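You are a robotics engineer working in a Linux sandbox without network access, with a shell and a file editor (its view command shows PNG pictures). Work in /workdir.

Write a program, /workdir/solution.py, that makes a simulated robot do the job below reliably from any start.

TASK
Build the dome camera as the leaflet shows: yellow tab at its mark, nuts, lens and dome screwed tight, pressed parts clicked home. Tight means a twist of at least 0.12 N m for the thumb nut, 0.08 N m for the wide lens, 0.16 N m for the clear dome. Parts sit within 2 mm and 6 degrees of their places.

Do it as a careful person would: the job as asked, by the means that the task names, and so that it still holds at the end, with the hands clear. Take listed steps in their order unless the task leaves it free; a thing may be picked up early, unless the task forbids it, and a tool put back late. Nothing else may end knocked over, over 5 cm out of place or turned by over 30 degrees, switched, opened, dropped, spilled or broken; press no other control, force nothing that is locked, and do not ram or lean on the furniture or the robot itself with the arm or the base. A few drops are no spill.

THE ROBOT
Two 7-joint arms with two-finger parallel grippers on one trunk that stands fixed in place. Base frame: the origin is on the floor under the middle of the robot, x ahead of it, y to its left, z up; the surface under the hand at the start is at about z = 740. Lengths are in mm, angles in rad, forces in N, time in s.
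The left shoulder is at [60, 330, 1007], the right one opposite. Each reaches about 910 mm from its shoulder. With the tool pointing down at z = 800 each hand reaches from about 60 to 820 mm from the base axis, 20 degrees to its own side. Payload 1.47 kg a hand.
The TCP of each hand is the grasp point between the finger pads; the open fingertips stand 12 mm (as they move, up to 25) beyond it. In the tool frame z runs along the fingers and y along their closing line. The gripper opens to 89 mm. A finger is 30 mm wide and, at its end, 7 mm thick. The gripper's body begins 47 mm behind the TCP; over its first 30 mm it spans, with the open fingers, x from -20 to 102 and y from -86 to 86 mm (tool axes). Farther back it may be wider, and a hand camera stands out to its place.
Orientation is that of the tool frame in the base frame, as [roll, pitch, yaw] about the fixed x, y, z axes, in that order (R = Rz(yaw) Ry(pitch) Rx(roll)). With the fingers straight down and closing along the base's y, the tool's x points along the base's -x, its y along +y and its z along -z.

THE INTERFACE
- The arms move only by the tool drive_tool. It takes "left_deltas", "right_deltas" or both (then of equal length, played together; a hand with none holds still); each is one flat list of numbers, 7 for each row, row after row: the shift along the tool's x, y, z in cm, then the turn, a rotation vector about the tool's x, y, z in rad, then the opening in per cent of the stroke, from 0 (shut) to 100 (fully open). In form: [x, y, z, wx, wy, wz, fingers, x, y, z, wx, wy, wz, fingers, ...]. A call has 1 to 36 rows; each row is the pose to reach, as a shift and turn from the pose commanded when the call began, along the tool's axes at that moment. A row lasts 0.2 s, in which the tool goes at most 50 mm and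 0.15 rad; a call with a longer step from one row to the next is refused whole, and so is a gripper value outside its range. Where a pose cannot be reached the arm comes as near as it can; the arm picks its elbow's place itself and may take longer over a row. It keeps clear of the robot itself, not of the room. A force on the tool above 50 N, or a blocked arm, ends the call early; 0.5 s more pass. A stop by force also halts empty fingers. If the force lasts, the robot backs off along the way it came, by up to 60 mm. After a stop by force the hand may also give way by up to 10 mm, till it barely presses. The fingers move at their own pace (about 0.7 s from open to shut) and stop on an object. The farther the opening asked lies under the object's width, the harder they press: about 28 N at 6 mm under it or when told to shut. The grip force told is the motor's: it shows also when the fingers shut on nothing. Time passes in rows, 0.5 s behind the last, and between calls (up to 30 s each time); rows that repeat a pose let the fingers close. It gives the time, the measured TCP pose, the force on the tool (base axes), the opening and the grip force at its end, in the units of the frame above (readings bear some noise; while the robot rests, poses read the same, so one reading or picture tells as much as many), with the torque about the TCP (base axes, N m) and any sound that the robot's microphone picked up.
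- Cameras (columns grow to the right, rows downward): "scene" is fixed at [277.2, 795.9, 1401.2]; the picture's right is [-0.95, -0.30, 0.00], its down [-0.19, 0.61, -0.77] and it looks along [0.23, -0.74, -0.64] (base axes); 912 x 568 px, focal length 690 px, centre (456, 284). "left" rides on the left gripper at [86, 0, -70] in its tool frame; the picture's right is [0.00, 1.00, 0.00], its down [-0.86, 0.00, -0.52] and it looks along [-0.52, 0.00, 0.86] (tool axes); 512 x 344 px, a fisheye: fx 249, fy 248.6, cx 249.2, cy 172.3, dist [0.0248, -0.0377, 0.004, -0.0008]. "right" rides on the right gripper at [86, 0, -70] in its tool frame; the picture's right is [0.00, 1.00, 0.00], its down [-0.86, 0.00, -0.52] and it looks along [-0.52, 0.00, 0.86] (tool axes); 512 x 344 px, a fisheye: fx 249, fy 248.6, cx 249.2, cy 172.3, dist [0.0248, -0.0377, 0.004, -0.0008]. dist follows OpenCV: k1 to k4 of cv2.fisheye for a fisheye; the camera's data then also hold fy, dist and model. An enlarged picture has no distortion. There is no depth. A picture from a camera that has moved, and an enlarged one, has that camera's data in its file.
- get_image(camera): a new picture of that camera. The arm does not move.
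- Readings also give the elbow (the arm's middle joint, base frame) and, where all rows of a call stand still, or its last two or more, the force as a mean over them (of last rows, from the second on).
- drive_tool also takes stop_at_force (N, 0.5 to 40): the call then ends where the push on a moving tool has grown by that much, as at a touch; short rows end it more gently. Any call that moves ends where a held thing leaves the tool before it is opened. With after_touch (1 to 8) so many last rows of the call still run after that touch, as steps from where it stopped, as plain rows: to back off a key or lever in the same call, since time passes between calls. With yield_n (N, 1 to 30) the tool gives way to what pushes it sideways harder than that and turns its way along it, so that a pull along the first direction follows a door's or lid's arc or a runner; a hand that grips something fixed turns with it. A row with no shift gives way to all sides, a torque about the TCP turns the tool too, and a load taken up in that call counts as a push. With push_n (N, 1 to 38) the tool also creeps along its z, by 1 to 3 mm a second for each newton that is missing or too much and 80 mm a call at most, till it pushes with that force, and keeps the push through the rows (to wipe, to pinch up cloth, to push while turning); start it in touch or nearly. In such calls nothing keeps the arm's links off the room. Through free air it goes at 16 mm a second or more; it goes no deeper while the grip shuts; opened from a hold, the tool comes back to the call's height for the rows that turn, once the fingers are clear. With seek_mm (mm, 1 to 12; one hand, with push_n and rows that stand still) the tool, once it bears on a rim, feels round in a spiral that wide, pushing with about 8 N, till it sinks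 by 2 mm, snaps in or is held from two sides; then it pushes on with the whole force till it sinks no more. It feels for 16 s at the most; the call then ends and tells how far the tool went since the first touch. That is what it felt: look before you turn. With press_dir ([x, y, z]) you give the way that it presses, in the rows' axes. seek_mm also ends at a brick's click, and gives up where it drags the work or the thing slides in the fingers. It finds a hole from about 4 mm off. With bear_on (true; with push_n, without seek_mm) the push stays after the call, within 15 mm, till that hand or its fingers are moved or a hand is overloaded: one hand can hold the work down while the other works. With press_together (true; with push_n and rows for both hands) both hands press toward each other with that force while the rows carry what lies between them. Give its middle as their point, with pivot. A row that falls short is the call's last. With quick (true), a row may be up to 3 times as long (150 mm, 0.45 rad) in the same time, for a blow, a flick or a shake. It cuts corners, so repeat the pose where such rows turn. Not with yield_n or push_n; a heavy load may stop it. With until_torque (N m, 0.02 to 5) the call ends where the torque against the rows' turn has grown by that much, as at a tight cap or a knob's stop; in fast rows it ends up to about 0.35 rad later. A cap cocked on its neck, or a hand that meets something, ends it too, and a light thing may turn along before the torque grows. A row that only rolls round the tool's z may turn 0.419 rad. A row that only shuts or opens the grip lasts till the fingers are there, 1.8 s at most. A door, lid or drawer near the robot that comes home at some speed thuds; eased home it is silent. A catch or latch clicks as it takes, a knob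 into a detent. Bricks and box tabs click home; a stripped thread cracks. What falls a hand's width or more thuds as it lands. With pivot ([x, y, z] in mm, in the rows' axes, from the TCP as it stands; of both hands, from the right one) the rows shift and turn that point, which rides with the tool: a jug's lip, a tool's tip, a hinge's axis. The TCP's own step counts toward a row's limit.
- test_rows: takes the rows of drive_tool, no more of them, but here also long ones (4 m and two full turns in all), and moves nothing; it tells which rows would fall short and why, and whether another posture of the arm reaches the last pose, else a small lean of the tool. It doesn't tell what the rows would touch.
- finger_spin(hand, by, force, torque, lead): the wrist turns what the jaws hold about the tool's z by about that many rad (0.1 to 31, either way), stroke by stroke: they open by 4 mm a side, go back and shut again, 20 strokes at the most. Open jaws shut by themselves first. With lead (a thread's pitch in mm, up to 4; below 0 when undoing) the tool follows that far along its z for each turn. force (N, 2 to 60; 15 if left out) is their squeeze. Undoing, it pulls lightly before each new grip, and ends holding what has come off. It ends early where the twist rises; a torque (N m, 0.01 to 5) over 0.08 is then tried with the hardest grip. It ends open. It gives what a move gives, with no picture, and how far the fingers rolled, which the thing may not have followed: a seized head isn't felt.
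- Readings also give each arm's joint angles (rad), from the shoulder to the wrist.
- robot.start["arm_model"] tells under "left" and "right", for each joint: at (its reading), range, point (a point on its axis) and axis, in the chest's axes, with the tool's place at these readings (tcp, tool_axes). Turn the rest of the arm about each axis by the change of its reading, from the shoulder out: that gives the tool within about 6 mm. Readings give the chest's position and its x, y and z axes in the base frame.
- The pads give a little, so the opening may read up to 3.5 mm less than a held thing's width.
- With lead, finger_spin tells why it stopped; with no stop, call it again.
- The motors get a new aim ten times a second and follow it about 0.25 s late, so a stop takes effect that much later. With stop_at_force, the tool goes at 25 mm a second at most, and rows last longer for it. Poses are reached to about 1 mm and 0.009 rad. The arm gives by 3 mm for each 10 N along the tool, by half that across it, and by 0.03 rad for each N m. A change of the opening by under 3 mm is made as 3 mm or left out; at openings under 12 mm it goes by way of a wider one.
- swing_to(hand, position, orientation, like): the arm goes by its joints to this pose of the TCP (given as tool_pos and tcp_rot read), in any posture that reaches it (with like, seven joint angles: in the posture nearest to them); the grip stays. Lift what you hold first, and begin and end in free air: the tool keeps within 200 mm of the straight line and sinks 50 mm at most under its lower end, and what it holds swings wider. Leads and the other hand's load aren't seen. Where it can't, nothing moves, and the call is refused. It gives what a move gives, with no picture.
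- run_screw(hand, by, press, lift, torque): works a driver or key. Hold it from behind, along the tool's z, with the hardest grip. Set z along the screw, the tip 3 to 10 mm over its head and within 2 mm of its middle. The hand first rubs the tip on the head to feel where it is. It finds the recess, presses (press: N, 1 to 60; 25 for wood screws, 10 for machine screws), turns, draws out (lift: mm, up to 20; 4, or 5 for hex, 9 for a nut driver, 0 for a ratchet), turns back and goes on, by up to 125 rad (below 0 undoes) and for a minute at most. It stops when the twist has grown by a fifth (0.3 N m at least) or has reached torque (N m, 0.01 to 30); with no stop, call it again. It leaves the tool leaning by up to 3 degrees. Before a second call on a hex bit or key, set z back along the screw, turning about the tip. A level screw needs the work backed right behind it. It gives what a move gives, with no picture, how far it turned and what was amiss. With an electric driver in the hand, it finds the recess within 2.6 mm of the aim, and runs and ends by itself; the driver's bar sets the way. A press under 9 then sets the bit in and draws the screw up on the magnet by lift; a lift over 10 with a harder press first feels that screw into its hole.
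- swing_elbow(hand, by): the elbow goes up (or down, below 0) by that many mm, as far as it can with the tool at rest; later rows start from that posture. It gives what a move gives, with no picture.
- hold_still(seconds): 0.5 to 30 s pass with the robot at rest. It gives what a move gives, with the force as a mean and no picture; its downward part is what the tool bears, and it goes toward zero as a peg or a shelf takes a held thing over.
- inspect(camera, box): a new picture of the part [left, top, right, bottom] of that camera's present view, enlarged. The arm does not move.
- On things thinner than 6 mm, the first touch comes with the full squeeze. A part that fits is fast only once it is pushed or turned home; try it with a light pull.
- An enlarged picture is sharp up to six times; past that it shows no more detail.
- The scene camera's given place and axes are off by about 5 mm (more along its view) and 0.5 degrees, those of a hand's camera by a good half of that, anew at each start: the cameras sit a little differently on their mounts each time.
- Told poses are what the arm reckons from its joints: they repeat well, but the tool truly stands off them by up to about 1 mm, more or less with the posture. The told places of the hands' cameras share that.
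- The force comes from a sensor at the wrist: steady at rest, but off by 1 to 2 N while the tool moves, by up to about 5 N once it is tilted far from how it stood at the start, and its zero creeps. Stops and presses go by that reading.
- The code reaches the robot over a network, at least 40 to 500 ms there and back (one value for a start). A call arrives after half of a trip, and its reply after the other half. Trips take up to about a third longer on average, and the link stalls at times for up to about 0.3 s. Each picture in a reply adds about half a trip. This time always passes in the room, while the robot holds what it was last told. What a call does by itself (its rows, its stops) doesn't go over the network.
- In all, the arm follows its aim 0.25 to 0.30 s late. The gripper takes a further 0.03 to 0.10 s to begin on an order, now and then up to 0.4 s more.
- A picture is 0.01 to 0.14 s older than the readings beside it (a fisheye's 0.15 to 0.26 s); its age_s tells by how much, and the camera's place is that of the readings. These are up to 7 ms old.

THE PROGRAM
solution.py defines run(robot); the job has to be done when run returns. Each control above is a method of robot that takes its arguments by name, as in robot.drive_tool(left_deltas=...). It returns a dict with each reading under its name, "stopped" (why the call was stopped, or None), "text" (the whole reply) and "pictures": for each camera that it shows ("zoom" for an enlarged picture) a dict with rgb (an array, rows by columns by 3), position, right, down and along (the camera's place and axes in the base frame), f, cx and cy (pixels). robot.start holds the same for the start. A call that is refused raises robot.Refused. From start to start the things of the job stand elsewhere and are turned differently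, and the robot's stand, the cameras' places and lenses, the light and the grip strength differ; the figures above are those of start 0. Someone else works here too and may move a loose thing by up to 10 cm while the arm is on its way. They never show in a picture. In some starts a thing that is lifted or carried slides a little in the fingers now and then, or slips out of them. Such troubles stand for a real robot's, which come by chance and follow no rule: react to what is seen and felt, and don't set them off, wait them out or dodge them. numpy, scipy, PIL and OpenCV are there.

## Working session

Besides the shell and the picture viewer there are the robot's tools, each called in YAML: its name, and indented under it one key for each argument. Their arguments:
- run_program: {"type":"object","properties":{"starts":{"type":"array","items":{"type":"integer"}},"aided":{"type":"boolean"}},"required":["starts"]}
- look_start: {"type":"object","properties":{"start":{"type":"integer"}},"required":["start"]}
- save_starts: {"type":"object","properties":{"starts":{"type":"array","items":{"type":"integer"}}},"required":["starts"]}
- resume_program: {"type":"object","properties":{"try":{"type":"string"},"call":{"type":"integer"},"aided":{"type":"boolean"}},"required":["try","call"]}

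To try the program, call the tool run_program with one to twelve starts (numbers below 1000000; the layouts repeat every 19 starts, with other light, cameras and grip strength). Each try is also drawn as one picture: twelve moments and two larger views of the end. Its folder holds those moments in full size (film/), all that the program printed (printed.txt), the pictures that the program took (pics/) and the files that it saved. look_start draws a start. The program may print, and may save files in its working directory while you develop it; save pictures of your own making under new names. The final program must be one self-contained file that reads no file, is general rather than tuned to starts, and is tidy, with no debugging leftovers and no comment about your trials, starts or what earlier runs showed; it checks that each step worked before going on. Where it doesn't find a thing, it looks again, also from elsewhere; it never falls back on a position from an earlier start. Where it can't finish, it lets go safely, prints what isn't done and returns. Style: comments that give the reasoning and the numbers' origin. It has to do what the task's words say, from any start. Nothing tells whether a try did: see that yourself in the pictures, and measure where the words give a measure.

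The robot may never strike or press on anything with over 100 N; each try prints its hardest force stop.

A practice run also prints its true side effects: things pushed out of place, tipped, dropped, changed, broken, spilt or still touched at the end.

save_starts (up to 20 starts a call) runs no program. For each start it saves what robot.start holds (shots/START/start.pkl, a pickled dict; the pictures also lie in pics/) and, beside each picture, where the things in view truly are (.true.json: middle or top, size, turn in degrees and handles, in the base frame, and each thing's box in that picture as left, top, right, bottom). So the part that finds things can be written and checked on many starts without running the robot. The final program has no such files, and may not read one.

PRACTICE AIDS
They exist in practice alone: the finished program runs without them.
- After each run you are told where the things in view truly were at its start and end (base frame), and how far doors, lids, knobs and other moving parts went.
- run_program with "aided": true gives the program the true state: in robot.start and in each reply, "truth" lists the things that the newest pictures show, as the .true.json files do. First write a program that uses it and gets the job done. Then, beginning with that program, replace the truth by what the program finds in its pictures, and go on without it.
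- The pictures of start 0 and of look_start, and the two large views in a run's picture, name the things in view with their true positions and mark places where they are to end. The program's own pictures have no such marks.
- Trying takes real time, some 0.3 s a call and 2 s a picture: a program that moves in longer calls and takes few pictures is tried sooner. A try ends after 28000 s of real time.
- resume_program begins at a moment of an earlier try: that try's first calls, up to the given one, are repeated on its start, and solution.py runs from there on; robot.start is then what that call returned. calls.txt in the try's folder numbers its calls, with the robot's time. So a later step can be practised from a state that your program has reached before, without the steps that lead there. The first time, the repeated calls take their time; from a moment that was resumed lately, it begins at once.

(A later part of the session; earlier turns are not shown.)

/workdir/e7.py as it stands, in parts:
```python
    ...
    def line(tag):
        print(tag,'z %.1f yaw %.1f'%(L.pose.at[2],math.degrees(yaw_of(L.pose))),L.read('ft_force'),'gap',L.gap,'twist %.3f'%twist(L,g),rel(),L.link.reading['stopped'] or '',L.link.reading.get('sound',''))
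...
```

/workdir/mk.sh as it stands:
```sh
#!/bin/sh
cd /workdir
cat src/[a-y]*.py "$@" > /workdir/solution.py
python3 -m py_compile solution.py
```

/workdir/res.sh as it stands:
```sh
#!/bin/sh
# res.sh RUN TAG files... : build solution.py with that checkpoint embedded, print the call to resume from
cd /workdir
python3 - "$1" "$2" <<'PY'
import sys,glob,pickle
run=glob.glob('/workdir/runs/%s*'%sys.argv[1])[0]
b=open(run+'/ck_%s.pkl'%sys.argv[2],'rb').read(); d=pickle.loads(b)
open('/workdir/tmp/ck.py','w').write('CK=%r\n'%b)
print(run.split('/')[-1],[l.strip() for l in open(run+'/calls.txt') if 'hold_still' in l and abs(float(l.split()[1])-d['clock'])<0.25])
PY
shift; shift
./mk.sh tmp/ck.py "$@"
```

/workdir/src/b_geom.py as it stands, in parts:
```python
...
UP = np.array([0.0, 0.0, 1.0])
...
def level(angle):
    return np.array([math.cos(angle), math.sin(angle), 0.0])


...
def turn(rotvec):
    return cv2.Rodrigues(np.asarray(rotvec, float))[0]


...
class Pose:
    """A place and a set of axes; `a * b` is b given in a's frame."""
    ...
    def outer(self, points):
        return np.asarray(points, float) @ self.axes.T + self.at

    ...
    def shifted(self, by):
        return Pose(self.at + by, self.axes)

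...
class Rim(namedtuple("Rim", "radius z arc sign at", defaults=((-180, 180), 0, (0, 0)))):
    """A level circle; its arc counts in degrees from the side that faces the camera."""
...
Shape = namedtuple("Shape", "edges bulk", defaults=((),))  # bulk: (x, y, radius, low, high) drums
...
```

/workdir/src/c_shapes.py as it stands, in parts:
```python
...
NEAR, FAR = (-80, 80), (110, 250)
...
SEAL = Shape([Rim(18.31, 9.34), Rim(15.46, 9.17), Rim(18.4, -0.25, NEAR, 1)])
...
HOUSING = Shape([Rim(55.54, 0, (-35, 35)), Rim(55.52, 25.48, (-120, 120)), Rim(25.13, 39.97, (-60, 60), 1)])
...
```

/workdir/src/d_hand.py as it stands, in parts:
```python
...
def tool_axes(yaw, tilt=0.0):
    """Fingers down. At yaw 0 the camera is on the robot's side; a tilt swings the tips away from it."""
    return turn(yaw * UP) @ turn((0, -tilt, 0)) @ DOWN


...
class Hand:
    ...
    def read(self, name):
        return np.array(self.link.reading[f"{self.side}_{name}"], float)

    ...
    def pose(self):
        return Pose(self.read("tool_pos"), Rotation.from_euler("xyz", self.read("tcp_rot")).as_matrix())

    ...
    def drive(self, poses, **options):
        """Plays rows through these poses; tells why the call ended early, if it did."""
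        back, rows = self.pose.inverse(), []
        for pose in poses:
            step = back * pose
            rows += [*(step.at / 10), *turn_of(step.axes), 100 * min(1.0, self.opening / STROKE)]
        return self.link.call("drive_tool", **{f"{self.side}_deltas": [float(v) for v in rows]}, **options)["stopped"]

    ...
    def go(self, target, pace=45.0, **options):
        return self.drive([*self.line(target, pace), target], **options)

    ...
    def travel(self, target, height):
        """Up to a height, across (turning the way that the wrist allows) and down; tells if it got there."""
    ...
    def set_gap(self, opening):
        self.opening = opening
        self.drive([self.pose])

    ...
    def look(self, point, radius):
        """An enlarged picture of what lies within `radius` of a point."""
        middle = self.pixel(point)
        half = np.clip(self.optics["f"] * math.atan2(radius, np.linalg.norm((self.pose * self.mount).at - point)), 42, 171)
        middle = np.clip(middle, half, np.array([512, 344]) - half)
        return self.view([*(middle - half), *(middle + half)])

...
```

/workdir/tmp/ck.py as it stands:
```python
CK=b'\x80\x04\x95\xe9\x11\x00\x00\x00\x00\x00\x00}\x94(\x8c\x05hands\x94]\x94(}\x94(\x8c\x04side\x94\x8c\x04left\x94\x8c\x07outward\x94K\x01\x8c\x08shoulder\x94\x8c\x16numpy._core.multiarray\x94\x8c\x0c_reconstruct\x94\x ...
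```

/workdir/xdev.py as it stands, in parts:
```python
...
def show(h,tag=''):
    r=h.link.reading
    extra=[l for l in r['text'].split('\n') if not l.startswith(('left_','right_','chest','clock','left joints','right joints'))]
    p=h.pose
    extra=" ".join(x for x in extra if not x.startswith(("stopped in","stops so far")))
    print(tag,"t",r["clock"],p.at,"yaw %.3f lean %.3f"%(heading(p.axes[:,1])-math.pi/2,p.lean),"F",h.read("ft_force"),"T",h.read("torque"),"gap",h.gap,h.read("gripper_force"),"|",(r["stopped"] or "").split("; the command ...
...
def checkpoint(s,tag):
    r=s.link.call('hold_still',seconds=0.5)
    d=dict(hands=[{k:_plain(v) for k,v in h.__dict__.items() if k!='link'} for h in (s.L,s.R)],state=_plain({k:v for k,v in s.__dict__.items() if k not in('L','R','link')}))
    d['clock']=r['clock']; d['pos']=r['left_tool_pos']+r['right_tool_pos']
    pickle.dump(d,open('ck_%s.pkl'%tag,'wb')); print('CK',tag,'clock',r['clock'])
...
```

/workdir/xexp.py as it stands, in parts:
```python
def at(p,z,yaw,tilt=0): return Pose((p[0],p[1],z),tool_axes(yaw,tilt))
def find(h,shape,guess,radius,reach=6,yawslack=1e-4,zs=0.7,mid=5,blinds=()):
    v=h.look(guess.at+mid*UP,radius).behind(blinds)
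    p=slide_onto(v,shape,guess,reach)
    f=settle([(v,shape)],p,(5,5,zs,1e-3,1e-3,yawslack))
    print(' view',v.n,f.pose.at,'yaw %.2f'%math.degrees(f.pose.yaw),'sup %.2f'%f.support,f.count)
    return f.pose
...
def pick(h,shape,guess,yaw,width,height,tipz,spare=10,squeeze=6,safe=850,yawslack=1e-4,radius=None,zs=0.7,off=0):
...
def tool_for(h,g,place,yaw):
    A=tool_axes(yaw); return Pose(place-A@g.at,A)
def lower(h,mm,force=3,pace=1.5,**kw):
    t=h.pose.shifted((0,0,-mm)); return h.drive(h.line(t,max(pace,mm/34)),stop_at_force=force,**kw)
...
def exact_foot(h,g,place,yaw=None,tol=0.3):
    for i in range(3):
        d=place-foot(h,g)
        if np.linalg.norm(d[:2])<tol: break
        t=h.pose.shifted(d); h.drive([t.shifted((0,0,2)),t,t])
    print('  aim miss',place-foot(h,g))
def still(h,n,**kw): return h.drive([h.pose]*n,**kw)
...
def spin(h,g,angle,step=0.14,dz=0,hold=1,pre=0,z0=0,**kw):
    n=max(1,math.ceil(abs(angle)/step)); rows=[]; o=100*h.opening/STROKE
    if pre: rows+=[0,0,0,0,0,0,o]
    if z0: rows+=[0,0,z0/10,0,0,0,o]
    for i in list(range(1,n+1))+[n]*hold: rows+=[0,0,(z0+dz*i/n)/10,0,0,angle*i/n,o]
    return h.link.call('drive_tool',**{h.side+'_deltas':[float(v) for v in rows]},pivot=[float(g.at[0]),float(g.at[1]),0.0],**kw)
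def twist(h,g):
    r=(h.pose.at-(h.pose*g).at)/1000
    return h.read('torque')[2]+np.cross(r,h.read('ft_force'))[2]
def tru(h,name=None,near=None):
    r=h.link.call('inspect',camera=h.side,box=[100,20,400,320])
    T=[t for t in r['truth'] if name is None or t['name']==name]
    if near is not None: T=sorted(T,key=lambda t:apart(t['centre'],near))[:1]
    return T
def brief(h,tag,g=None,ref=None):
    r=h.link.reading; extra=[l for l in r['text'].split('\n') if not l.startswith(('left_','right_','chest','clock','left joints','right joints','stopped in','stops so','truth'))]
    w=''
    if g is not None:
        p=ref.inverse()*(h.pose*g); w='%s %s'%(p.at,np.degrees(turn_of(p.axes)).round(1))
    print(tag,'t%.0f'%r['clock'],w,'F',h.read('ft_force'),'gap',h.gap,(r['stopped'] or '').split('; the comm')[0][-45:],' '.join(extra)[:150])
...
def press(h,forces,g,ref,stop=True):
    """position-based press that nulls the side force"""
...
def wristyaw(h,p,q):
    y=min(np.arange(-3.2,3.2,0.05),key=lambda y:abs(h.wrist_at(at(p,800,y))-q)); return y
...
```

```bash
cd /workdir && head -22 runs/028*/printed.txt | cut -c1-200
```

```text
resumed [-0.1  0.1 -0.1 -0.2  0.1  0.1]
grip -2.49 t513 [-0.03  0.61 40.66] [ -0.4   0.1 162.4] F [ 0.3 -0.3 -0.4] gap 29.3  
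 turn -0.000 t517 [ 0.3  -0.21 40.26] [-0.1  0.4 30.4] F [ 0.4  0.1 -0.5] gap 29.3  
[('camera', 131.0, 740.0), ('infrar', 152.0, 785.0), ('wide l', -156.0, 795.0)]
 turn -0.000 t522 [ 0.41  0.12 40.16] [   0.2    0.2 -101.4] F [ 0.2  0.1 -0.5] gap 29.3  
[('camera', 131.0, 740.0), ('infrar', 152.0, 785.0), ('wide l', 72.0, 795.0)]
grip -0.98 t532 [ 1.02  0.28 41.66] [-0.2  0.1 76. ] F [ 0.3  0.2 -0.4] gap 29.6  
 turn 0.010 t535 [ 0.84 -0.17 41.56] [-0.3 -0.1 62. ] F [-0.3 -0.4  2.6] gap 29.6  
      [('camera', 131.0, 740.0), ('infrar', 153.0, 785.0), ('wide l', 59.0, 795.0)]
 turn 0.020 t537 [ 0.66 -0.57 41.36] [-0.1 -0.3 47.6] F [-0.3  0.   2.9] gap 29.6  
      [('camera', 131.0, 740.0), ('infrar', 153.0, 785.0), ('wide l', 44.0, 795.0)]
 turn 0.010 t539 [ 0.52 -0.51 41.36] [-0.4 -0.1 33.4] F [1.  0.3 2.3] gap 29.6  
      [('camera', 131.0, 740.0), ('infrar', 152.0, 785.0), ('wide l', 30.0, 795.0)]
 turn 0.010 t540 [ 0.59 -0.51 41.26] [-0.4 -0.1 19. ] F [ 0.  -0.1  3.1] gap 29.6  
      [('camera', 131.0, 740.0), ('infrar', 152.0, 785.0), ('wide l', 16.0, 795.0)]
 turn 0.010 t542 [ 0.61 -0.41 41.26] [-0.2 -0.2  4.8] F [1.2 0.3 2.4] gap 29.6  
      [('camera', 131.0, 740.0), ('infrar', 152.0, 785.0), ('wide l', 2.0, 795.0)]
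grip -0.99 t550 [ 1.78 -0.64 40.66] [-0.2  0.3 76.5] F [ 0.4  0.2 -0.4] gap 29.6  
 turn 0.010 t553 [ 1.41 -1.09 40.26] [-0.2  0.  62.3] F [-1.  -0.9  4. ] gap 29.6  
      [('camera', 131.0, 740.0), ('infrar', 153.0, 785.0), ('wide l', -12.0, 795.0)]
 turn 0.010 t555 [ 1.42 -1.25 40.26] [-0.3  0.1 47.7] F [-0.9 -0.9  4.1] gap 29.6  
      [('camera', 131.0, 740.0), ('infrar', 153.0, 785.0), ('wide l', -26.0, 795.0)]
```

```bash
cd /workdir && cat > e11.py <<'EOF'
def main(robot,s):
    L,R=s.L,s.R; g=s.g; h=R
    def yaws(): return [(t['name'][:6],t['yaw'],t['foot_top_z'][0]) for t in tru(h) if t['name'] in('wide lens','camera base','infrared ring','night module')]
    def regrip(q):
        h.set_gap(38); p=h.pose*g
        y=wristyaw(h,p.at,q); t=tool_for(h,g,np.r_[p.at[:2],795.5],y); h.travel(t,t.at[2]); h.go(t)
        h.opening=0; spin(h,g,0,pre=1); brief(h,'grip %.2f'%h.wrist,g,s.bd); return twist(h,g)
    for k in range(3):
        t0=regrip(-2.5); spin(h,g,0,z0=3,hold=1); tws=[]
        for i in range(10):
            spin(h,g,0.5,dz=0.08); tws.append(twist(h,g)-t0)
            if tws[-1]>0.035: break
        brief(h,str(np.round(tws,2)),g,s.bd); print(yaws())
        h.drive([h.pose.shifted((0,0,2))]*2)
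        if tws[-1]>0.035: break
    for F in (6,12,18):
        t0=regrip(0); spin(h,g,0,z0=F*0.6,hold=1)
        for i in range(4):
            spin(h,g,0.2,step=0.08); brief(h,' turn %.3f'%(twist(h,g)-t0),g,s.bd); print('     ',yaws())
            if twist(h,g)-t0>0.14: break
        h.drive([h.pose.shifted((0,0,h.read('ft_force')[2]*0.5))]*2)
        if i<3: break
    h.set_gap(40); h.go(h.pose.shifted((0,0,30)),pace=10)
    checkpoint(s,'lens')
EOF
./res.sh 028 lens xdev.py xexp.py e11.py
```

```text
028_start0 ['370 582.1 s hold_still']
```

resume_program:
  try: "028_start0"
  call: 370
  aided: true

```text
start 0: the program ran to its end; ended at 693 s after 81 calls; force stops 0; side effects: none; picture: runs/029_start0/film.png
truly, at the start (base frame, mm): camera base middle [524.0, 42.0, 752.0], turned 129.0 degrees; spacer sleeve middle [506.0, 176.0, 745.0], turned 43.0 degrees; spacer sleeve middle [659.0, 41.0, 745.0], turned -25.0 degrees; spacer sleeve middle [386.0, 10.0, 745.0], turned 13.0 degrees; round board middle [598.0, 287.0, 763.0], turned -118.0 degrees; drying capsule middle [526.0, 372.0, 755.0], turned -29.0 degrees; light seal middle [414.0, -163.0, 753.0], turned 93.0 degrees; dome liner middle [622.0, -170.0, 760.0], turned 62.0 degrees; thumb nut middle [561.0, 207.0, 754.0], turned -130.0 degrees; thumb nut middle [485.0, 292.0, 754.0], turned -104.0 degrees; thumb nut middle [512.0, 319.0, 754.0], turned 47.0 degrees; microphone middle [512.0, 436.0, 755.0], turned 136.0 degrees; radio card middle [477.0, 399.0, 751.0], turned 153.0 degrees; night module middle [720.0, 67.0, 750.0], turned -51.0 degrees; infrared ring middle [511.0, -159.0, 755.0], turned 153.0 degrees; wide lens middle [408.0, -251.0, 754.0], turned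 -1.0 degrees
truly, at the end (base frame, mm): camera base middle [530.0, 45.0, 752.0], turned 122.0 degrees; spacer sleeve middle [566.0, 32.0, 749.0], turned 134.0 degrees; spacer sleeve middle [534.0, 83.0, 749.0], turned 117.0 degrees; round board middle [530.0, 45.0, 770.0], turned 121.0 degrees; drying capsule middle [500.0, 64.0, 764.0], turned 71.0 degrees; light seal middle [414.0, -163.0, 753.0], turned 93.0 degrees; dome liner middle [622.0, -170.0, 760.0], turned 62.0 degrees; thumb nut middle [561.0, 207.0, 754.0], turned -130.0 degrees; thumb nut middle [485.0, 292.0, 754.0], turned -104.0 degrees; thumb nut middle [512.0, 319.0, 754.0], turned 47.0 degrees; microphone middle [532.0, 9.0, 765.0], turned 178.0 degrees; radio card middle [561.0, 64.0, 764.0], turned -59.0 degrees; infrared ring middle [530.0, 45.0, 793.0], turned 50.0 degrees; wide lens middle [530.0, 45.0, 800.0], turned -110.0 degrees; clear dome middle [652.0, -29.0, 763.0], turned -81.0 degrees; kit tray middle [540.0, 325.0, 748.0], turned -104.0 degrees
  0.01  0.01  0.01  0.01 -0.   -0.    0.05] t640 [ 0.4  -0.82 40.25] [  -0.2   -0.4 -124. ] F [-0.5 -0.4  4.2] gap 30.0  
[('camera', 130.0, 740.0), ('infrar', 151.0, 785.0), ('wide l', 7.0, 794.0)]
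grip 0.01 t650 [ 0.47 -0.64 40.25] [ 0.1  0.  19.6] F [ 0.5  0.3 -0.5] gap 29.6  
 turn 0.060 t653 [ 0.21 -0.94 40.16] [0.1 0.3 8.6] F [-0.9 -0.8  3.9] gap 29.6  
      [('camera', 130.0, 740.0), ('infrar', 147.0, 785.0), ('wide l', -3.0, 794.0)]
 turn 0.060 t654 [ 0.1  -0.89 40.16] [ 0.1  0.5 -3. ] F [-0.7 -0.5  4.1] gap 29.6  
      [('camera', 130.0, 740.0), ('infrar', 141.0, 785.0), ('wide l', -14.0, 794.0)]
 turn 0.060 t656 [-0.1  -0.91 40.06] [  0.    0.3 -14.4] F [-0.8 -0.8  4.1] gap 29.6  
      [('camera', 130.0, 740.0), ('infrar', 135.0, 785.0), ('wide l', -25.0, 794.0)]
 turn 0.060 t657 [-0.26 -1.3  39.96] [  0.    0.4 -25.9] F [1.  0.1 3.8] gap 29.6  
      [('camera', 130.0, 740.0), ('infrar', 128.0, 785.0), ('wide l', -32.0, 794.0)]
grip 0.00 t665 [ 0.36 -0.81 40.95] [ 0.1 -0.  19.7] F [ 0.5  0.3 -0.3] gap 29.6  
 turn 0.060 t667 [-0.16 -1.86 40.86] [-0.4  0.1  8.5] F [0.2 1.1 9.1] gap 29.6  
      [('camera', 128.0, 740.0), ('infrar', 117.0, 785.0), ('wide l', -43.0, 793.0)]
 turn 0.060 t669 [-0.47 -2.15 40.65] [-0.   0.1 -3. ] F [-0.8 -0.4  9.4] gap 29.6  
      [('camera', 126.0, 740.0), ('infrar', 106.0, 785.0), ('wide l', -55.0, 794.0)]
 turn 0.070 t670 [-0.38 -1.98 40.66] [ -0.2   0.2 -14.4] F [1.8 0.8 8.9] gap 29.6  
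      [('camera', 124.0, 740.0), ('infrar', 94.0, 785.0), ('wide l', -66.0, 794.0)]
 turn 0.060 t672 [-0.47 -2.01 40.66] [ -0.2   0.3 -25.9] F [1.4 0.5 8.8] gap 29.6  
      [('camera', 123.0, 740.0), ('infrar', 83.0, 785.0), ('wide l', -78.0, 794.0)]
grip 0.01 t681 [-0.68 -2.42 40.15] [ 0.1  0.  19.7] F [ 0.5  0.1 -0.7] gap 29.6  
 turn 0.061 t684 [-1.11 -3.32 38.56] [-0.2  0.4  8.3] F [-2.2 -1.3 12.6] gap 29.6  
      [('camera', 123.0, 740.0), ('infrar', 76.0, 785.0), ('wide l', -85.0, 793.0)]
 turn 0.081 t685 [-1.16 -3.5  38.26] [-0.1  0.5 -2.9] F [-2.5 -1.  12.8] gap 29.6  
      [('camera', 123.0, 740.0), ('infrar', 67.0, 785.0), ('wide l', -94.0, 793.0)]
 turn 0.060 t687 [-1.65 -3.34 37.36] [ -0.2   0.1 -14.6] F [-1.5 -1.1 11.1] gap 30.0  
      [('camera', 122.0, 740.0), ('infrar', 58.0, 785.0), ('wide l', -102.0, 793.0)]
 turn 0.061 t688 [-1.85 -3.11 36.66] [ -0.    0.2 -25.9] F [-1.8 -2.1 10.8] gap 30.0  
      [('camera', 122.0, 740.0), ('infrar', 50.0, 785.0), ('wide l', -110.0, 793.0)]
CK lens clock 693.1
real 471
```

```bash
cd /workdir && head -14 runs/029*/printed.txt | cut -c1-200
```

```text
resumed [ 0.   0.   0.  -0.2  0.1  0.1]
grip -2.53 t591 [ 1.91 -1.09 40.26] [ -0.3   0.1 164.9] F [ 0.3  0.1 -0.2] gap 29.6  
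[ 0.01  0.01 -0.    0.01  0.02  0.01  0.02  0.01  0.01  0.02] t608 [ 0.73 -0.71 39.85] [   0.2    0.1 -121.4] F [-1.1 -0.4  4.5] gap 29.6  
[('camera', 130.0, 740.0), ('infrar', 153.0, 785.0), ('wide l', -67.0, 794.0)]
grip -2.48 t623 [ 0.35 -0.05 40.55] [ -0.1   0.1 161.9] F [ 0.4  0.1 -0.5] gap 30.0  
[ 0.01  0.01  0.01  0.01  0.01  0.01  0.01 -0.   -0.    0.05] t640 [ 0.4  -0.82 40.25] [  -0.2   -0.4 -124. ] F [-0.5 -0.4  4.2] gap 30.0  
[('camera', 130.0, 740.0), ('infrar', 151.0, 785.0), ('wide l', 7.0, 794.0)]
grip 0.01 t650 [ 0.47 -0.64 40.25] [ 0.1  0.  19.6] F [ 0.5  0.3 -0.5] gap 29.6  
 turn 0.060 t653 [ 0.21 -0.94 40.16] [0.1 0.3 8.6] F [-0.9 -0.8  3.9] gap 29.6  
      [('camera', 130.0, 740.0), ('infrar', 147.0, 785.0), ('wide l', -3.0, 794.0)]
 turn 0.060 t654 [ 0.1  -0.89 40.16] [ 0.1  0.5 -3. ] F [-0.7 -0.5  4.1] gap 29.6  
      [('camera', 130.0, 740.0), ('infrar', 141.0, 785.0), ('wide l', -14.0, 794.0)]
 turn 0.060 t656 [-0.1  -0.91 40.06] [  0.    0.3 -14.4] F [-0.8 -0.8  4.1] gap 29.6  
      [('camera', 130.0, 740.0), ('infrar', 135.0, 785.0), ('wide l', -25.0, 794.0)]
```

```bash
cd /workdir
cat > e12.py <<'EOF'
FOOT=Shape([Rim(55.46,3.3,NEAR,-1),Rim(47.37,16.7)],[(0,0,22,10,65)])
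def centre(s,h,g,z,yaw,shape,clear):
    h.travel(at(s.c.at+35*level(yaw),740+clear+g.at[2],yaw),740+clear+g.at[2])
    s.c=find(h,shape,s.c,70,reach=5,zs=0.3)
    place=s.c.at+z*UP; t=tool_for(h,g,place,yaw); h.go(Pose((*t.at[:2],h.pose.at[2]),t.axes)); h.go(t,pace=10); exact_foot(h,g,place)
def main(robot,s):
    L,R=s.L,s.R; g=s.g; h=R
    def yaws(): return [(t['name'][:6],t['yaw']) for t in tru(h) if t['name'] in('wide lens','camera base','infrared ring')]
    s.c=Pose((530,45,740)); yaw=math.pi/2
    R.travel(at(s.c.at+35*level(yaw),850,yaw),850); s.c=find(h,FOOT,s.c,70,reach=5,zs=0.3)
    bd=s.c.shifted(15*UP); c=bd.at
    g=Pose((-8,0,25.3+5.5))
    def grip(y):
        h.set_gap(38); t=tool_for(h,g,c+38.5*UP,y); h.go(Pose((*t.at[:2],h.pose.at[2]),t.axes)); h.go(t,pace=8)
        h.opening=0; spin(h,g,0,pre=1); return twist(h,g)
    t0=grip(yaw+0.4); print(yaws())
    spin(h,g,0,z0=4,hold=1)
    spin(h,g,0.8,step=0.41,quick=True); brief(h,'flick %.3f'%(twist(h,g)-t0),g,bd); print(yaws())
    h.drive([h.pose.shifted((0,0,4))]*2)
    t0=grip(yaw+0.2); print(yaws())
    A=turn((-math.radians(45),0,0))@tool_axes(0); tip=c+(0,23.5,30.3)
    t=Pose(tip-A[:,2]*25.7,A); L.opening=0
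    print(L.travel(at(tip+(0,110,0),880,0),900))
    L.go(t.shifted(-A[:,2]*60)); show(L,'far')
    L.go(t.shifted(-A[:,2]*12),pace=10); show(L,'near'); L.look(tip,50); R.look(tip,50)
    L.drive(L.line(t.shifted(A[:,2]*3),1),stop_at_force=3); show(L,'touch'); print((L.pose.outer((0,0,25.7))-c))
    still(L,4,push_n=10,bear_on=True); show(L,'bear'); print((L.pose.outer((0,0,25.7))-c)); show(R,'R'); print(twist(h,g)-t0,yaws())
    for i in range(7):
        spin(h,g,0.08,step=0.04); tw=twist(h,g)-t0; brief(h,' turn %.3f'%tw,g,bd); print('     ',L.read('ft_force'),yaws())
        if tw>0.135: break
    L.go(t.shifted(-A[:,2]*60),pace=10); h.set_gap(40); h.go(h.pose.shifted((0,0,30)),pace=10); print(yaws())
    L.go(at((450,330),930,0))
    checkpoint(s,'tight')
    yaw=3.0
    g=pick(R,SEAL,Pose((414,-163,748)),yaw,36.7,9.5,3,radius=30,squeeze=3,safe=870)
    centre(s,R,g,70,yaw,FOOT,80); R.look(s.c.at+65*UP,35)
    lower(R,22,force=3,pace=1); brief(R,'seal',g,s.c); R.look(s.c.at+60*UP,35)
    press(R,(6,12,20),g,s.c)
    R.set_gap(48); R.go(R.pose.shifted((0,0,20)),pace=10); R.look(s.c.at+60*UP,35); print(tru(R,'light seal'))
    checkpoint(s,'seal')
    yaw=1.5
    g=pick(R,HOUSING,Pose((587,-309,748)),yaw,54,41,34.5,radius=70,squeeze=20,safe=870); s.g=g; show(R,'weight')
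    centre(s,R,g,72,yaw,FOOT,80); R.look(s.c.at+40*UP,70)
    lower(R,30,force=3,pace=1); brief(R,'housing',g,s.c); R.look(s.c.at+40*UP,70)
    lower(R,45,force=3,pace=1); brief(R,'housing',g,s.c); R.look(s.c.at+30*UP,70)
    checkpoint(s,'housing_on')
    press(R,(6,12,20,30,40),g,s.c)
    R.set_gap(68); R.go(R.pose.shifted((0,0,30)),pace=10); R.look(s.c.at+30*UP,70); print(tru(R,'camera shell'))
    checkpoint(s,'housing')
EOF
./res.sh 029 lens xdev.py xexp.py e12.py
```

```text
029_start0 ['451 693.1 s hold_still']
```

```bash
cd /workdir; ls; ls src runs; wc -l src/*; cat src/e12.py
```

```text
__pycache__
ba.py
dev.py
e1.py
e10.py
e11.py
e12.py
e2.py
e3.py
e4.py
e5.py
e6.py
e7.py
e8.py
e9.py
lib.py
mk.sh
mont.py
pics
res.sh
runs
shots
solution.py
src
start0
sv.py
t1.py
t10.py
t11.py
t12.py
t2.py
t3.py
t4.py
t5.py
t6.py
t7.py
t8.py
t9.py
tmp
tools.py
xdev.py
xexp.py
runs:
002_start0
003_start0
004_start0
005_start0
006_start0
007_start0
007_start1
007_start2
007_start3
007_start4
007_start5
007_start6
007_start7
007_start8
007_start9
008_start0
009_start0
010_start0
011_start0
012_start0
013_start0
014_start0
014_start19
014_start38
014_start57
015_start0
015_start38
015_start57
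016_start0
017_start0
018_start0
019_start0
020_start0
021_start0
022_start0
023_start0
024_start0
025_start0
026_start0
027_start0
028_start0
029_start0

src:
a_head.py
b_geom.py
c_shapes.py
d_hand.py
   10 src/a_head.py
  310 src/b_geom.py
   39 src/c_shapes.py
  205 src/d_hand.py
  564 totalcat: src/e12.py: No such file or directory
```

```bash
cd /workdir; cat src/a_head.py src/b_geom.py src/c_shapes.py
```

```text
"""Builds the dome camera in the twelve steps of its leaflet."""
import copy
import math
from collections import namedtuple

import cv2
import numpy as np
from scipy.optimize import least_squares
from scipy.spatial.transform import Rotation

# ----------------------------------------------------------------------------------------------
# Frames and pictures
# ----------------------------------------------------------------------------------------------
UP = np.array([0.0, 0.0, 1.0])


def unit(v):
    return v / np.maximum(np.linalg.norm(v, axis=-1, keepdims=True), 1e-12)


def wrap(angle):
    return (angle + math.pi) % math.tau - math.pi


def heading(v):
    return math.atan2(v[1], v[0])


def level(angle):
    return np.array([math.cos(angle), math.sin(angle), 0.0])


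def apart(a, b):
    """Distance seen from above."""
    return math.hypot(a[0] - b[0], a[1] - b[1])


def turn(rotvec):
    return cv2.Rodrigues(np.asarray(rotvec, float))[0]


def turn_of(matrix):
    return Rotation.from_matrix(matrix).as_rotvec()


class Pose:
    """A place and a set of axes; `a * b` is b given in a's frame."""

    def __init__(self, at=(0, 0, 0), axes=None):
        self.at = np.array(at, float)
        self.axes = np.eye(3) if axes is None else axes

    @classmethod
    def upright(cls, at, yaw=0.0):
        return cls(at, turn(yaw * UP))

    def __mul__(self, other):
        return Pose(self.outer(other.at), self.axes @ other.axes)

    def inverse(self):
        return Pose(-self.at @ self.axes, self.axes.T)

    def outer(self, points):
        return np.asarray(points, float) @ self.axes.T + self.at

    def inner(self, points):
        return (np.asarray(points, float) - self.at) @ self.axes

    def shifted(self, by):
        return Pose(self.at + by, self.axes)

    @property
    def yaw(self):
        return heading(self.axes[:, 0])

    @property
    def lean(self):
        return math.acos(min(1.0, abs(self.axes[2, 2])))


class View:
    """An enlarged (undistorted) picture with the pose of its camera."""

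    def __init__(self, picture, camera, blinds=()):
        self.rgb = picture["rgb"]
        self.f = picture["f"]
        self.centre = np.array([picture["cx"], picture["cy"]])
        self.camera = camera
        self.blinds = list(blinds)
        self._smooth = {}

    @property
    def eye(self):
        return self.camera.at

    def project(self, points):
        q = self.camera.inner(points)
        return self.centre + self.f * q[..., :2] / np.maximum(q[..., 2:], 1.0)

    def on_level(self, pixels, z):
        q = (np.asarray(pixels, float) - self.centre) / self.f
        ray = np.concatenate([q, np.ones_like(q[..., :1])], -1) @ self.camera.axes.T
        return self.eye + ray * (z - self.eye[2]) / ray[..., 2:]

    def px_per_mm(self, point):
        return self.f / self.camera.inner(point)[2]

    def holds(self, pixels, margin=3):
        limit = np.array(self.rgb.shape[1::-1]) - 1 - margin
        return ((pixels >= margin) & (pixels <= limit)).all(-1)

    def colours(self, pixels, blur=1.0):
        """The smoothed picture at an array of pixel places (rows x columns x 2)."""
        if blur not in self._smooth:
            self._smooth[blur] = cv2.GaussianBlur(self.rgb.astype(np.float32), (0, 0), blur)
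        return cv2.remap(self._smooth[blur], pixels.astype(np.float32), None, cv2.INTER_LINEAR,
                         borderMode=cv2.BORDER_REPLICATE)

    def behind(self, blinds):
        """The same picture, with more things known to stand in the way."""
        view = copy.copy(self)
        view.blinds = [*self.blinds, *blinds]
        return view

    def sees(self, points, blinds=()):
        clear = self.holds(self.project(points))
        for blind in [*self.blinds, *blinds]:
            clear &= ~blind.hides(self.eye, points)
        return clear


def _span(start, step, low, high):
    """The stretch of t over which start + t * step lies between low and high."""
    step = np.where(np.abs(step) < 1e-9, 1e-9, step)
    a, b = (low - start) / step, (high - start) / step
    return np.minimum(a, b), np.maximum(a, b)


class Box(namedtuple("Box", "pose low high")):
    def hides(self, eye, points):
        start = self.pose.inner(eye)
        enter, leave = _span(start, self.pose.inner(points) - start, np.array(self.low), np.array(self.high))
        return np.maximum(enter.max(-1), 0) < np.minimum(leave.min(-1), 0.995)


class Drum(namedtuple("Drum", "pose radius low high")):
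    def hides(self, eye, points):
        start = self.pose.inner(eye)
        step = self.pose.inner(points) - start
        enter, leave = _span(start[2], step[..., 2], self.low, self.high)
        a = np.maximum((step[..., :2] ** 2).sum(-1), 1e-9)
        b = step[..., :2] @ start[:2]
        root = np.sqrt(np.maximum(b * b - a * (start[:2] @ start[:2] - self.radius ** 2), 0))
        enter, leave = np.maximum(enter, (-b - root) / a), np.minimum(leave, (-b + root) / a)
        return np.maximum(enter, 0) < np.minimum(leave, 0.995)


# ----------------------------------------------------------------------------------------------
# Fitting the outline of a known shape to a picture
# ----------------------------------------------------------------------------------------------
# Each kind of edge gives points on it, its direction there and the side that counts as outside,
# all in the shape's own frame. `sign` is +1 where that side is the brighter one, -1 where it is
# the darker one and 0 where this depends on what lies behind.
class Rim(namedtuple("Rim", "radius z arc sign at", defaults=((-180, 180), 0, (0, 0)))):
    """A level circle; its arc counts in degrees from the side that faces the camera."""

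    def points(self, eye):
        first, last = np.radians(self.arc)
        count = int(np.clip(8 * (last - first) * self.radius ** 0.3, 8, 70))
        angle = heading(eye[:2] - self.at) + first + (last - first) * (np.arange(count) + 0.5) / count
        out = np.stack([np.cos(angle), np.sin(angle), 0 * angle], 1)
        return out * self.radius + (*self.at, self.z), np.cross(UP, out), out


class Flanks(namedtuple("Flanks", "radius low high sign at", defaults=(0, (0, 0)))):
    """The two straight edges that an upright cylinder shows."""

    def points(self, eye):
        to_eye = eye[:2] - self.at
        half = math.acos(min(1.0, self.radius / np.linalg.norm(to_eye)))
        count = 10 if half > 1.0 else 0
        out = np.repeat([level(heading(to_eye) + half), level(heading(to_eye) - half)], count, 0)
        z = np.tile(np.linspace(self.low, self.high, count), 2)
        return out * self.radius + (*self.at, 0) + np.outer(z, UP), np.tile(UP, (2 * count, 1)), out


class Line(namedtuple("Line", "start end out sign", defaults=(0,))):
    def points(self, eye):
        along = np.subtract(self.end, self.start)
        count = 12
        return (np.linspace(self.start, self.end, count), np.tile(unit(along), (count, 1)),
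                np.tile(np.array(self.out, float), (count, 1)))


def polygon(corners, z, sign=0, trim=0.15):
    """The sides of a level polygon, without their rounded ends."""
    corners = np.array([(x, y, z) for x, y in corners], float)
    lines = []
    for a, b in zip(corners, np.roll(corners, -1, 0)):
        out = unit(np.cross(b - a, UP))
        out *= np.sign(out @ (a - corners.mean(0)))
        lines.append(Line(a + trim * (b - a), b - trim * (b - a), out, sign))
    return lines


Shape = namedtuple("Shape", "edges bulk", defaults=((),))  # bulk: (x, y, radius, low, high) drums
Marks = namedtuple("Marks", "points pixels normals signs groups")
Fit = namedtuple("Fit", "pose support count")


def bulk_of(shape, pose, margin=0.0):
    return [Drum(pose * Pose((x, y, 0)), radius + margin, low - margin, high + margin)
            for x, y, radius, low, high in shape.bulk]


def outline(view, shape, pose):
    """The points of a shape's edges that this picture can show."""
    eye = pose.inner(view.eye)
    pieces = [edge.points(eye) for edge in shape.edges]
    points, along, out = (np.concatenate(p) for p in zip(*pieces))
    groups = np.repeat(np.arange(len(pieces)), [len(p[0]) for p in pieces])
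    keep = view.sees(pose.outer(points), bulk_of(shape, pose, -0.4))
    points, along, out, groups = points[keep], along[keep], out[keep], groups[keep]
    pixels = view.project(pose.outer(points))
    normals = unit(view.project(pose.outer(points + 0.1 * along)) - pixels)[:, ::-1] * (1, -1)
    normals *= np.sign(((view.project(pose.outer(points + 0.1 * out)) - pixels) * normals).sum(1))[:, None]
    return Marks(points, pixels, normals, np.array([e.sign for e in shape.edges])[groups], groups)


def contrast(step, signs):
    """How strong a colour step is, given which way its brightness has to go."""
    size = np.linalg.norm(step, axis=-1)
    return np.where(signs * step.sum(-1) < 0, 0.0, size)


def edge_score(view, marks, shifts, blur):
    """How well the outline lies on edges for each of some shifts in the picture (0 to 1)."""
    places = marks.pixels[:, None] + shifts[None]
    across = blur * marks.normals[:, None]
    step = view.colours(places + across, blur) - view.colours(places - across, blur)
    aside = across[..., ::-1] * (1, -1)
    slant = np.linalg.norm(view.colours(places + aside, blur) - view.colours(places - aside, blur), axis=-1)
    size = np.maximum(contrast(step, marks.signs[:, None]) - slant, 0)
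    return (size / (size + 10)).mean(0)


def slide_onto(view, shape, pose, reach):
    """Shifts a shape, at its height and by up to `reach` mm, to where its outline fits best."""
    for _ in range(2):
        marks = outline(view, shape, pose)
        if len(marks.points) < 12:
            return pose
        middle = pose.outer(marks.points.mean(0))
        span = reach * view.px_per_mm(middle)
        pace = max(1.0, round(span / 10) / 2)
        grid = np.arange(-math.ceil(span / pace), math.ceil(span / pace) + 1) * pace
        shifts = np.stack(np.meshgrid(grid, grid), -1).reshape(-1, 2)
        shifts = shifts[np.linalg.norm(shifts, axis=1) <= span + pace]
        best = shifts[np.argmax(edge_score(view, marks, shifts, max(1.0, 0.6 * pace)))]
        pose = pose.shifted(view.on_level(view.project(middle) + best, middle[2]) - middle)
        reach = max(0.8, 0.25 * reach)
    return pose


def trace(view, marks, window):
    """For each point, how far off (px, along its normal) the edge lies, and how strong it is."""
    offsets = np.arange(-math.ceil(2 * window) - 2, math.ceil(2 * window) + 3) / 2
    colours = view.colours(marks.pixels[:, None] + offsets[None, :, None] * marks.normals[:, None])
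    size = contrast(colours[:, 2:] - colours[:, :-2], marks.signs[:, None])
    a, b, c = size[:, :-2], size[:, 1:-1], size[:, 2:]
    offsets = offsets[2:-2]
    # Of several edges in the window, a near one wins over a somewhat stronger far one.
    merit = np.where((b >= a) & (b >= c), b, 0) * np.exp(-0.7 * (offsets / window) ** 2)
    row, best = np.arange(len(b)), merit.argmax(1)
    a, b, c = a[row, best], b[row, best], c[row, best]
    fine = 0.25 * (a - c) / np.minimum(a - 2 * b + c, -1e-6)
    return offsets[best] + np.clip(fine, -0.25, 0.25), np.where(merit[row, best] > 0, b, 0)


def settle(sights, pose, slack, windows=(1.0, 0.6, 0.4, 0.4), prior=None):
    """Least-squares fit of one pose to the edges near the outlines of some (view, shape) pairs.

    `slack` says how far the pose may plausibly lie from `prior` (by default the pose given): mm
    along and rad about the frame's axes. The support is the share of the outline found on an edge.
    """
    prior = prior or pose
    slack = np.array(slack, float)

    def moved(x):
        return Pose(prior.at + x[:3] * slack[:3], turn(x[3:] * slack[3:]) @ prior.axes)

    def misses(x):
        pose = moved(x)
        return np.concatenate([((view.project(pose.outer(marks.points)) - found) * marks.normals).sum(1) / scale
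                               for view, marks, found, scale in traced])

    x = np.r_[pose.at - prior.at, turn_of(pose.axes @ prior.axes.T)] / slack
    for window in windows:
        traced, size, pixel = [], [], []
        for view, shape in sights:
            marks = outline(view, shape, moved(x))
            if len(marks.points):
                scale = view.px_per_mm(moved(x).outer(marks.points.mean(0)))
                offset, strength = trace(view, marks, max(window * scale, 1.5))
                traced.append((view, marks, marks.pixels + offset[:, None] * marks.normals, scale))
                size += list(strength)
                pixel += [1 / scale] * len(strength)
        if len(size) < 12:
            return Fit(moved(x), 0.0, 0)
        size, pixel = np.array(size), np.array(pixel)
        # Neighbouring points share their errors, so each counts as good to 0.25 mm only.
        weight = np.where(size > 1.5, size / (size + 4), 0) / 0.25
        spread = np.maximum(0.25 * window, 0.5 * pixel)
        for _ in range(4):
            miss = misses(x)
            slope = np.stack([misses(x + 1e-3 * e) - miss for e in np.eye(6)], 1) / 1e-3
            trust = weight ** 2 / (1 + (miss / spread) ** 2)
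            x = x - np.linalg.solve(slope.T @ (slope * trust[:, None]) + np.eye(6), slope.T @ (trust * miss) + x)
    on_edge = (size > 1.5) & (np.abs(misses(x)) < np.maximum(0.2, pixel))
    return Fit(moved(x), float(on_edge.mean()), len(on_edge))
# ----------------------------------------------------------------------------------------------
# The kit. Sizes in mm, measured in enlarged pictures of the parts; z counts from a part's foot.
# ----------------------------------------------------------------------------------------------
NEAR, FAR = (-80, 80), (110, 250)
STUDS = [(0.0, 37.5), (-29.55, -23.1), (29.55, -23.1)]
STUD_TOP = 24.5
MIC_SOCKET, CAPSULE_SOCKET, SLOT = (-31.2, 16.9), (31.2, 16.9), (0, -35.3)
BASE = Shape([Rim(55.46, 3.3, NEAR, -1), Rim(51.8, 9.85, (130, 230), -1), Rim(50.22, 9.7, (125, 235), 1),
              *polygon([(0, -46.3), (-6.1, -35.8), (6.1, -35.8)], 3.5),
              *[Rim(1.57, STUD_TOP, at=s) for s in STUDS], *[Flanks(2.4, 16, 23, at=s) for s in STUDS]])
SLEEVE = Shape([Rim(6.41, 10.35), Rim(2.84, 9.7, FAR, 1), Rim(6.58, -0.1, (-60, 60))])
NUT = Shape([Rim(2.9, 11.2, sign=1), Rim(7.5, 10.85, FAR), Rim(7.8, 3.0, (-60, 60))])
CAPSULE = Shape([Rim(6.82, 12.6, FAR), Rim(6.83, 12.45, NEAR, -1), Rim(7.2, 0.25, (-60, 60)), Flanks(6.9, 3, 11)])
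MICROPHONE = Shape([Rim(4.53, 13.43, sign=1), Rim(5.39, 13.26, FAR), Rim(5.94, 0.26, (-60, 60))])
BOARD = Shape([Rim(47.37, 1.72), *[Rim(3.07, 1.93, at=s) for s in STUDS],
               Rim(15.85, 29.57, FAR), Rim(13.17, 25.8, FAR, -1),
               Rim(8.35, 6.97, FAR, -1, MIC_SOCKET), Rim(9.17, 6.95, FAR, 0, CAPSULE_SOCKET)],
              [(0, 0, 16.5, 1.6, 25)])
IR_RING = Shape([Rim(22.36, 1.38, (-110, 110)), Rim(16.53, 0.95, NEAR, 1), Rim(16.94, 7.92, NEAR),
                 Rim(11.4, 14.77, NEAR), Rim(12.72, 13.73, FAR)], [(0, 0, 13, 0, 13)])
LENS = Shape([Rim(14.8, 11.1, FAR, 1), Rim(14.98, -0.2, (-60, 60), 1), Rim(11.39, 12.45), Flanks(14.92, 1, 10, 1)])
SEAL = Shape([Rim(18.31, 9.34), Rim(15.46, 9.17), Rim(18.4, -0.25, NEAR, 1)])
LINER = Shape([Rim(19.49, 22.36), Rim(26.22, 0.5, (-50, 50), 1), Rim(20.96, 23.0, (140, 220), 1)])
HOUSING = Shape([Rim(55.54, 0, (-35, 35)), Rim(55.52, 25.48, (-120, 120)), Rim(25.13, 39.97, (-60, 60), 1)])
DOME = Shape([Rim(29.59, 0, NEAR), Rim(27.38, 9.08), Rim(29.34, 9.0, FAR)])
MODULE = Shape([Rim(12.55, 0, (-50, 50)), Rim(12.47, 7.96, NEAR, 1), Rim(5.36, 19.93, at=(0, 5)),
                *[Line((7 * s, -3, 18.8), (7 * s, 3, 18.8), (s, 0, 0)) for s in (-1, 1)],
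                *polygon([(-11.0, -0.4), (-13.3, -0.4), (-11.4, -6.9), (-9.6, -5.8)], 7.5, -1)],
               [(0, -3, 7, 9, 18.5), (0, 3, 7, 9, 18.5)])


def rectangle(x, y, half_x, half_y):
    return [(x - half_x, y - half_y), (x + half_x, y - half_y), (x + half_x, y + half_y), (x - half_x, y + half_y)]


CARD = Shape([*polygon(rectangle(0, -2.04, 7.87, 2.91), 6.6, -1), *polygon(rectangle(0, -0.1, 10.85, 6.78), 6.1),
              *polygon(rectangle(0, 0, 10.85, 6.97), 0.3)], [(-4, 0, 6.6, 0, 6), (4, 0, 6.6, 0, 6)])
```

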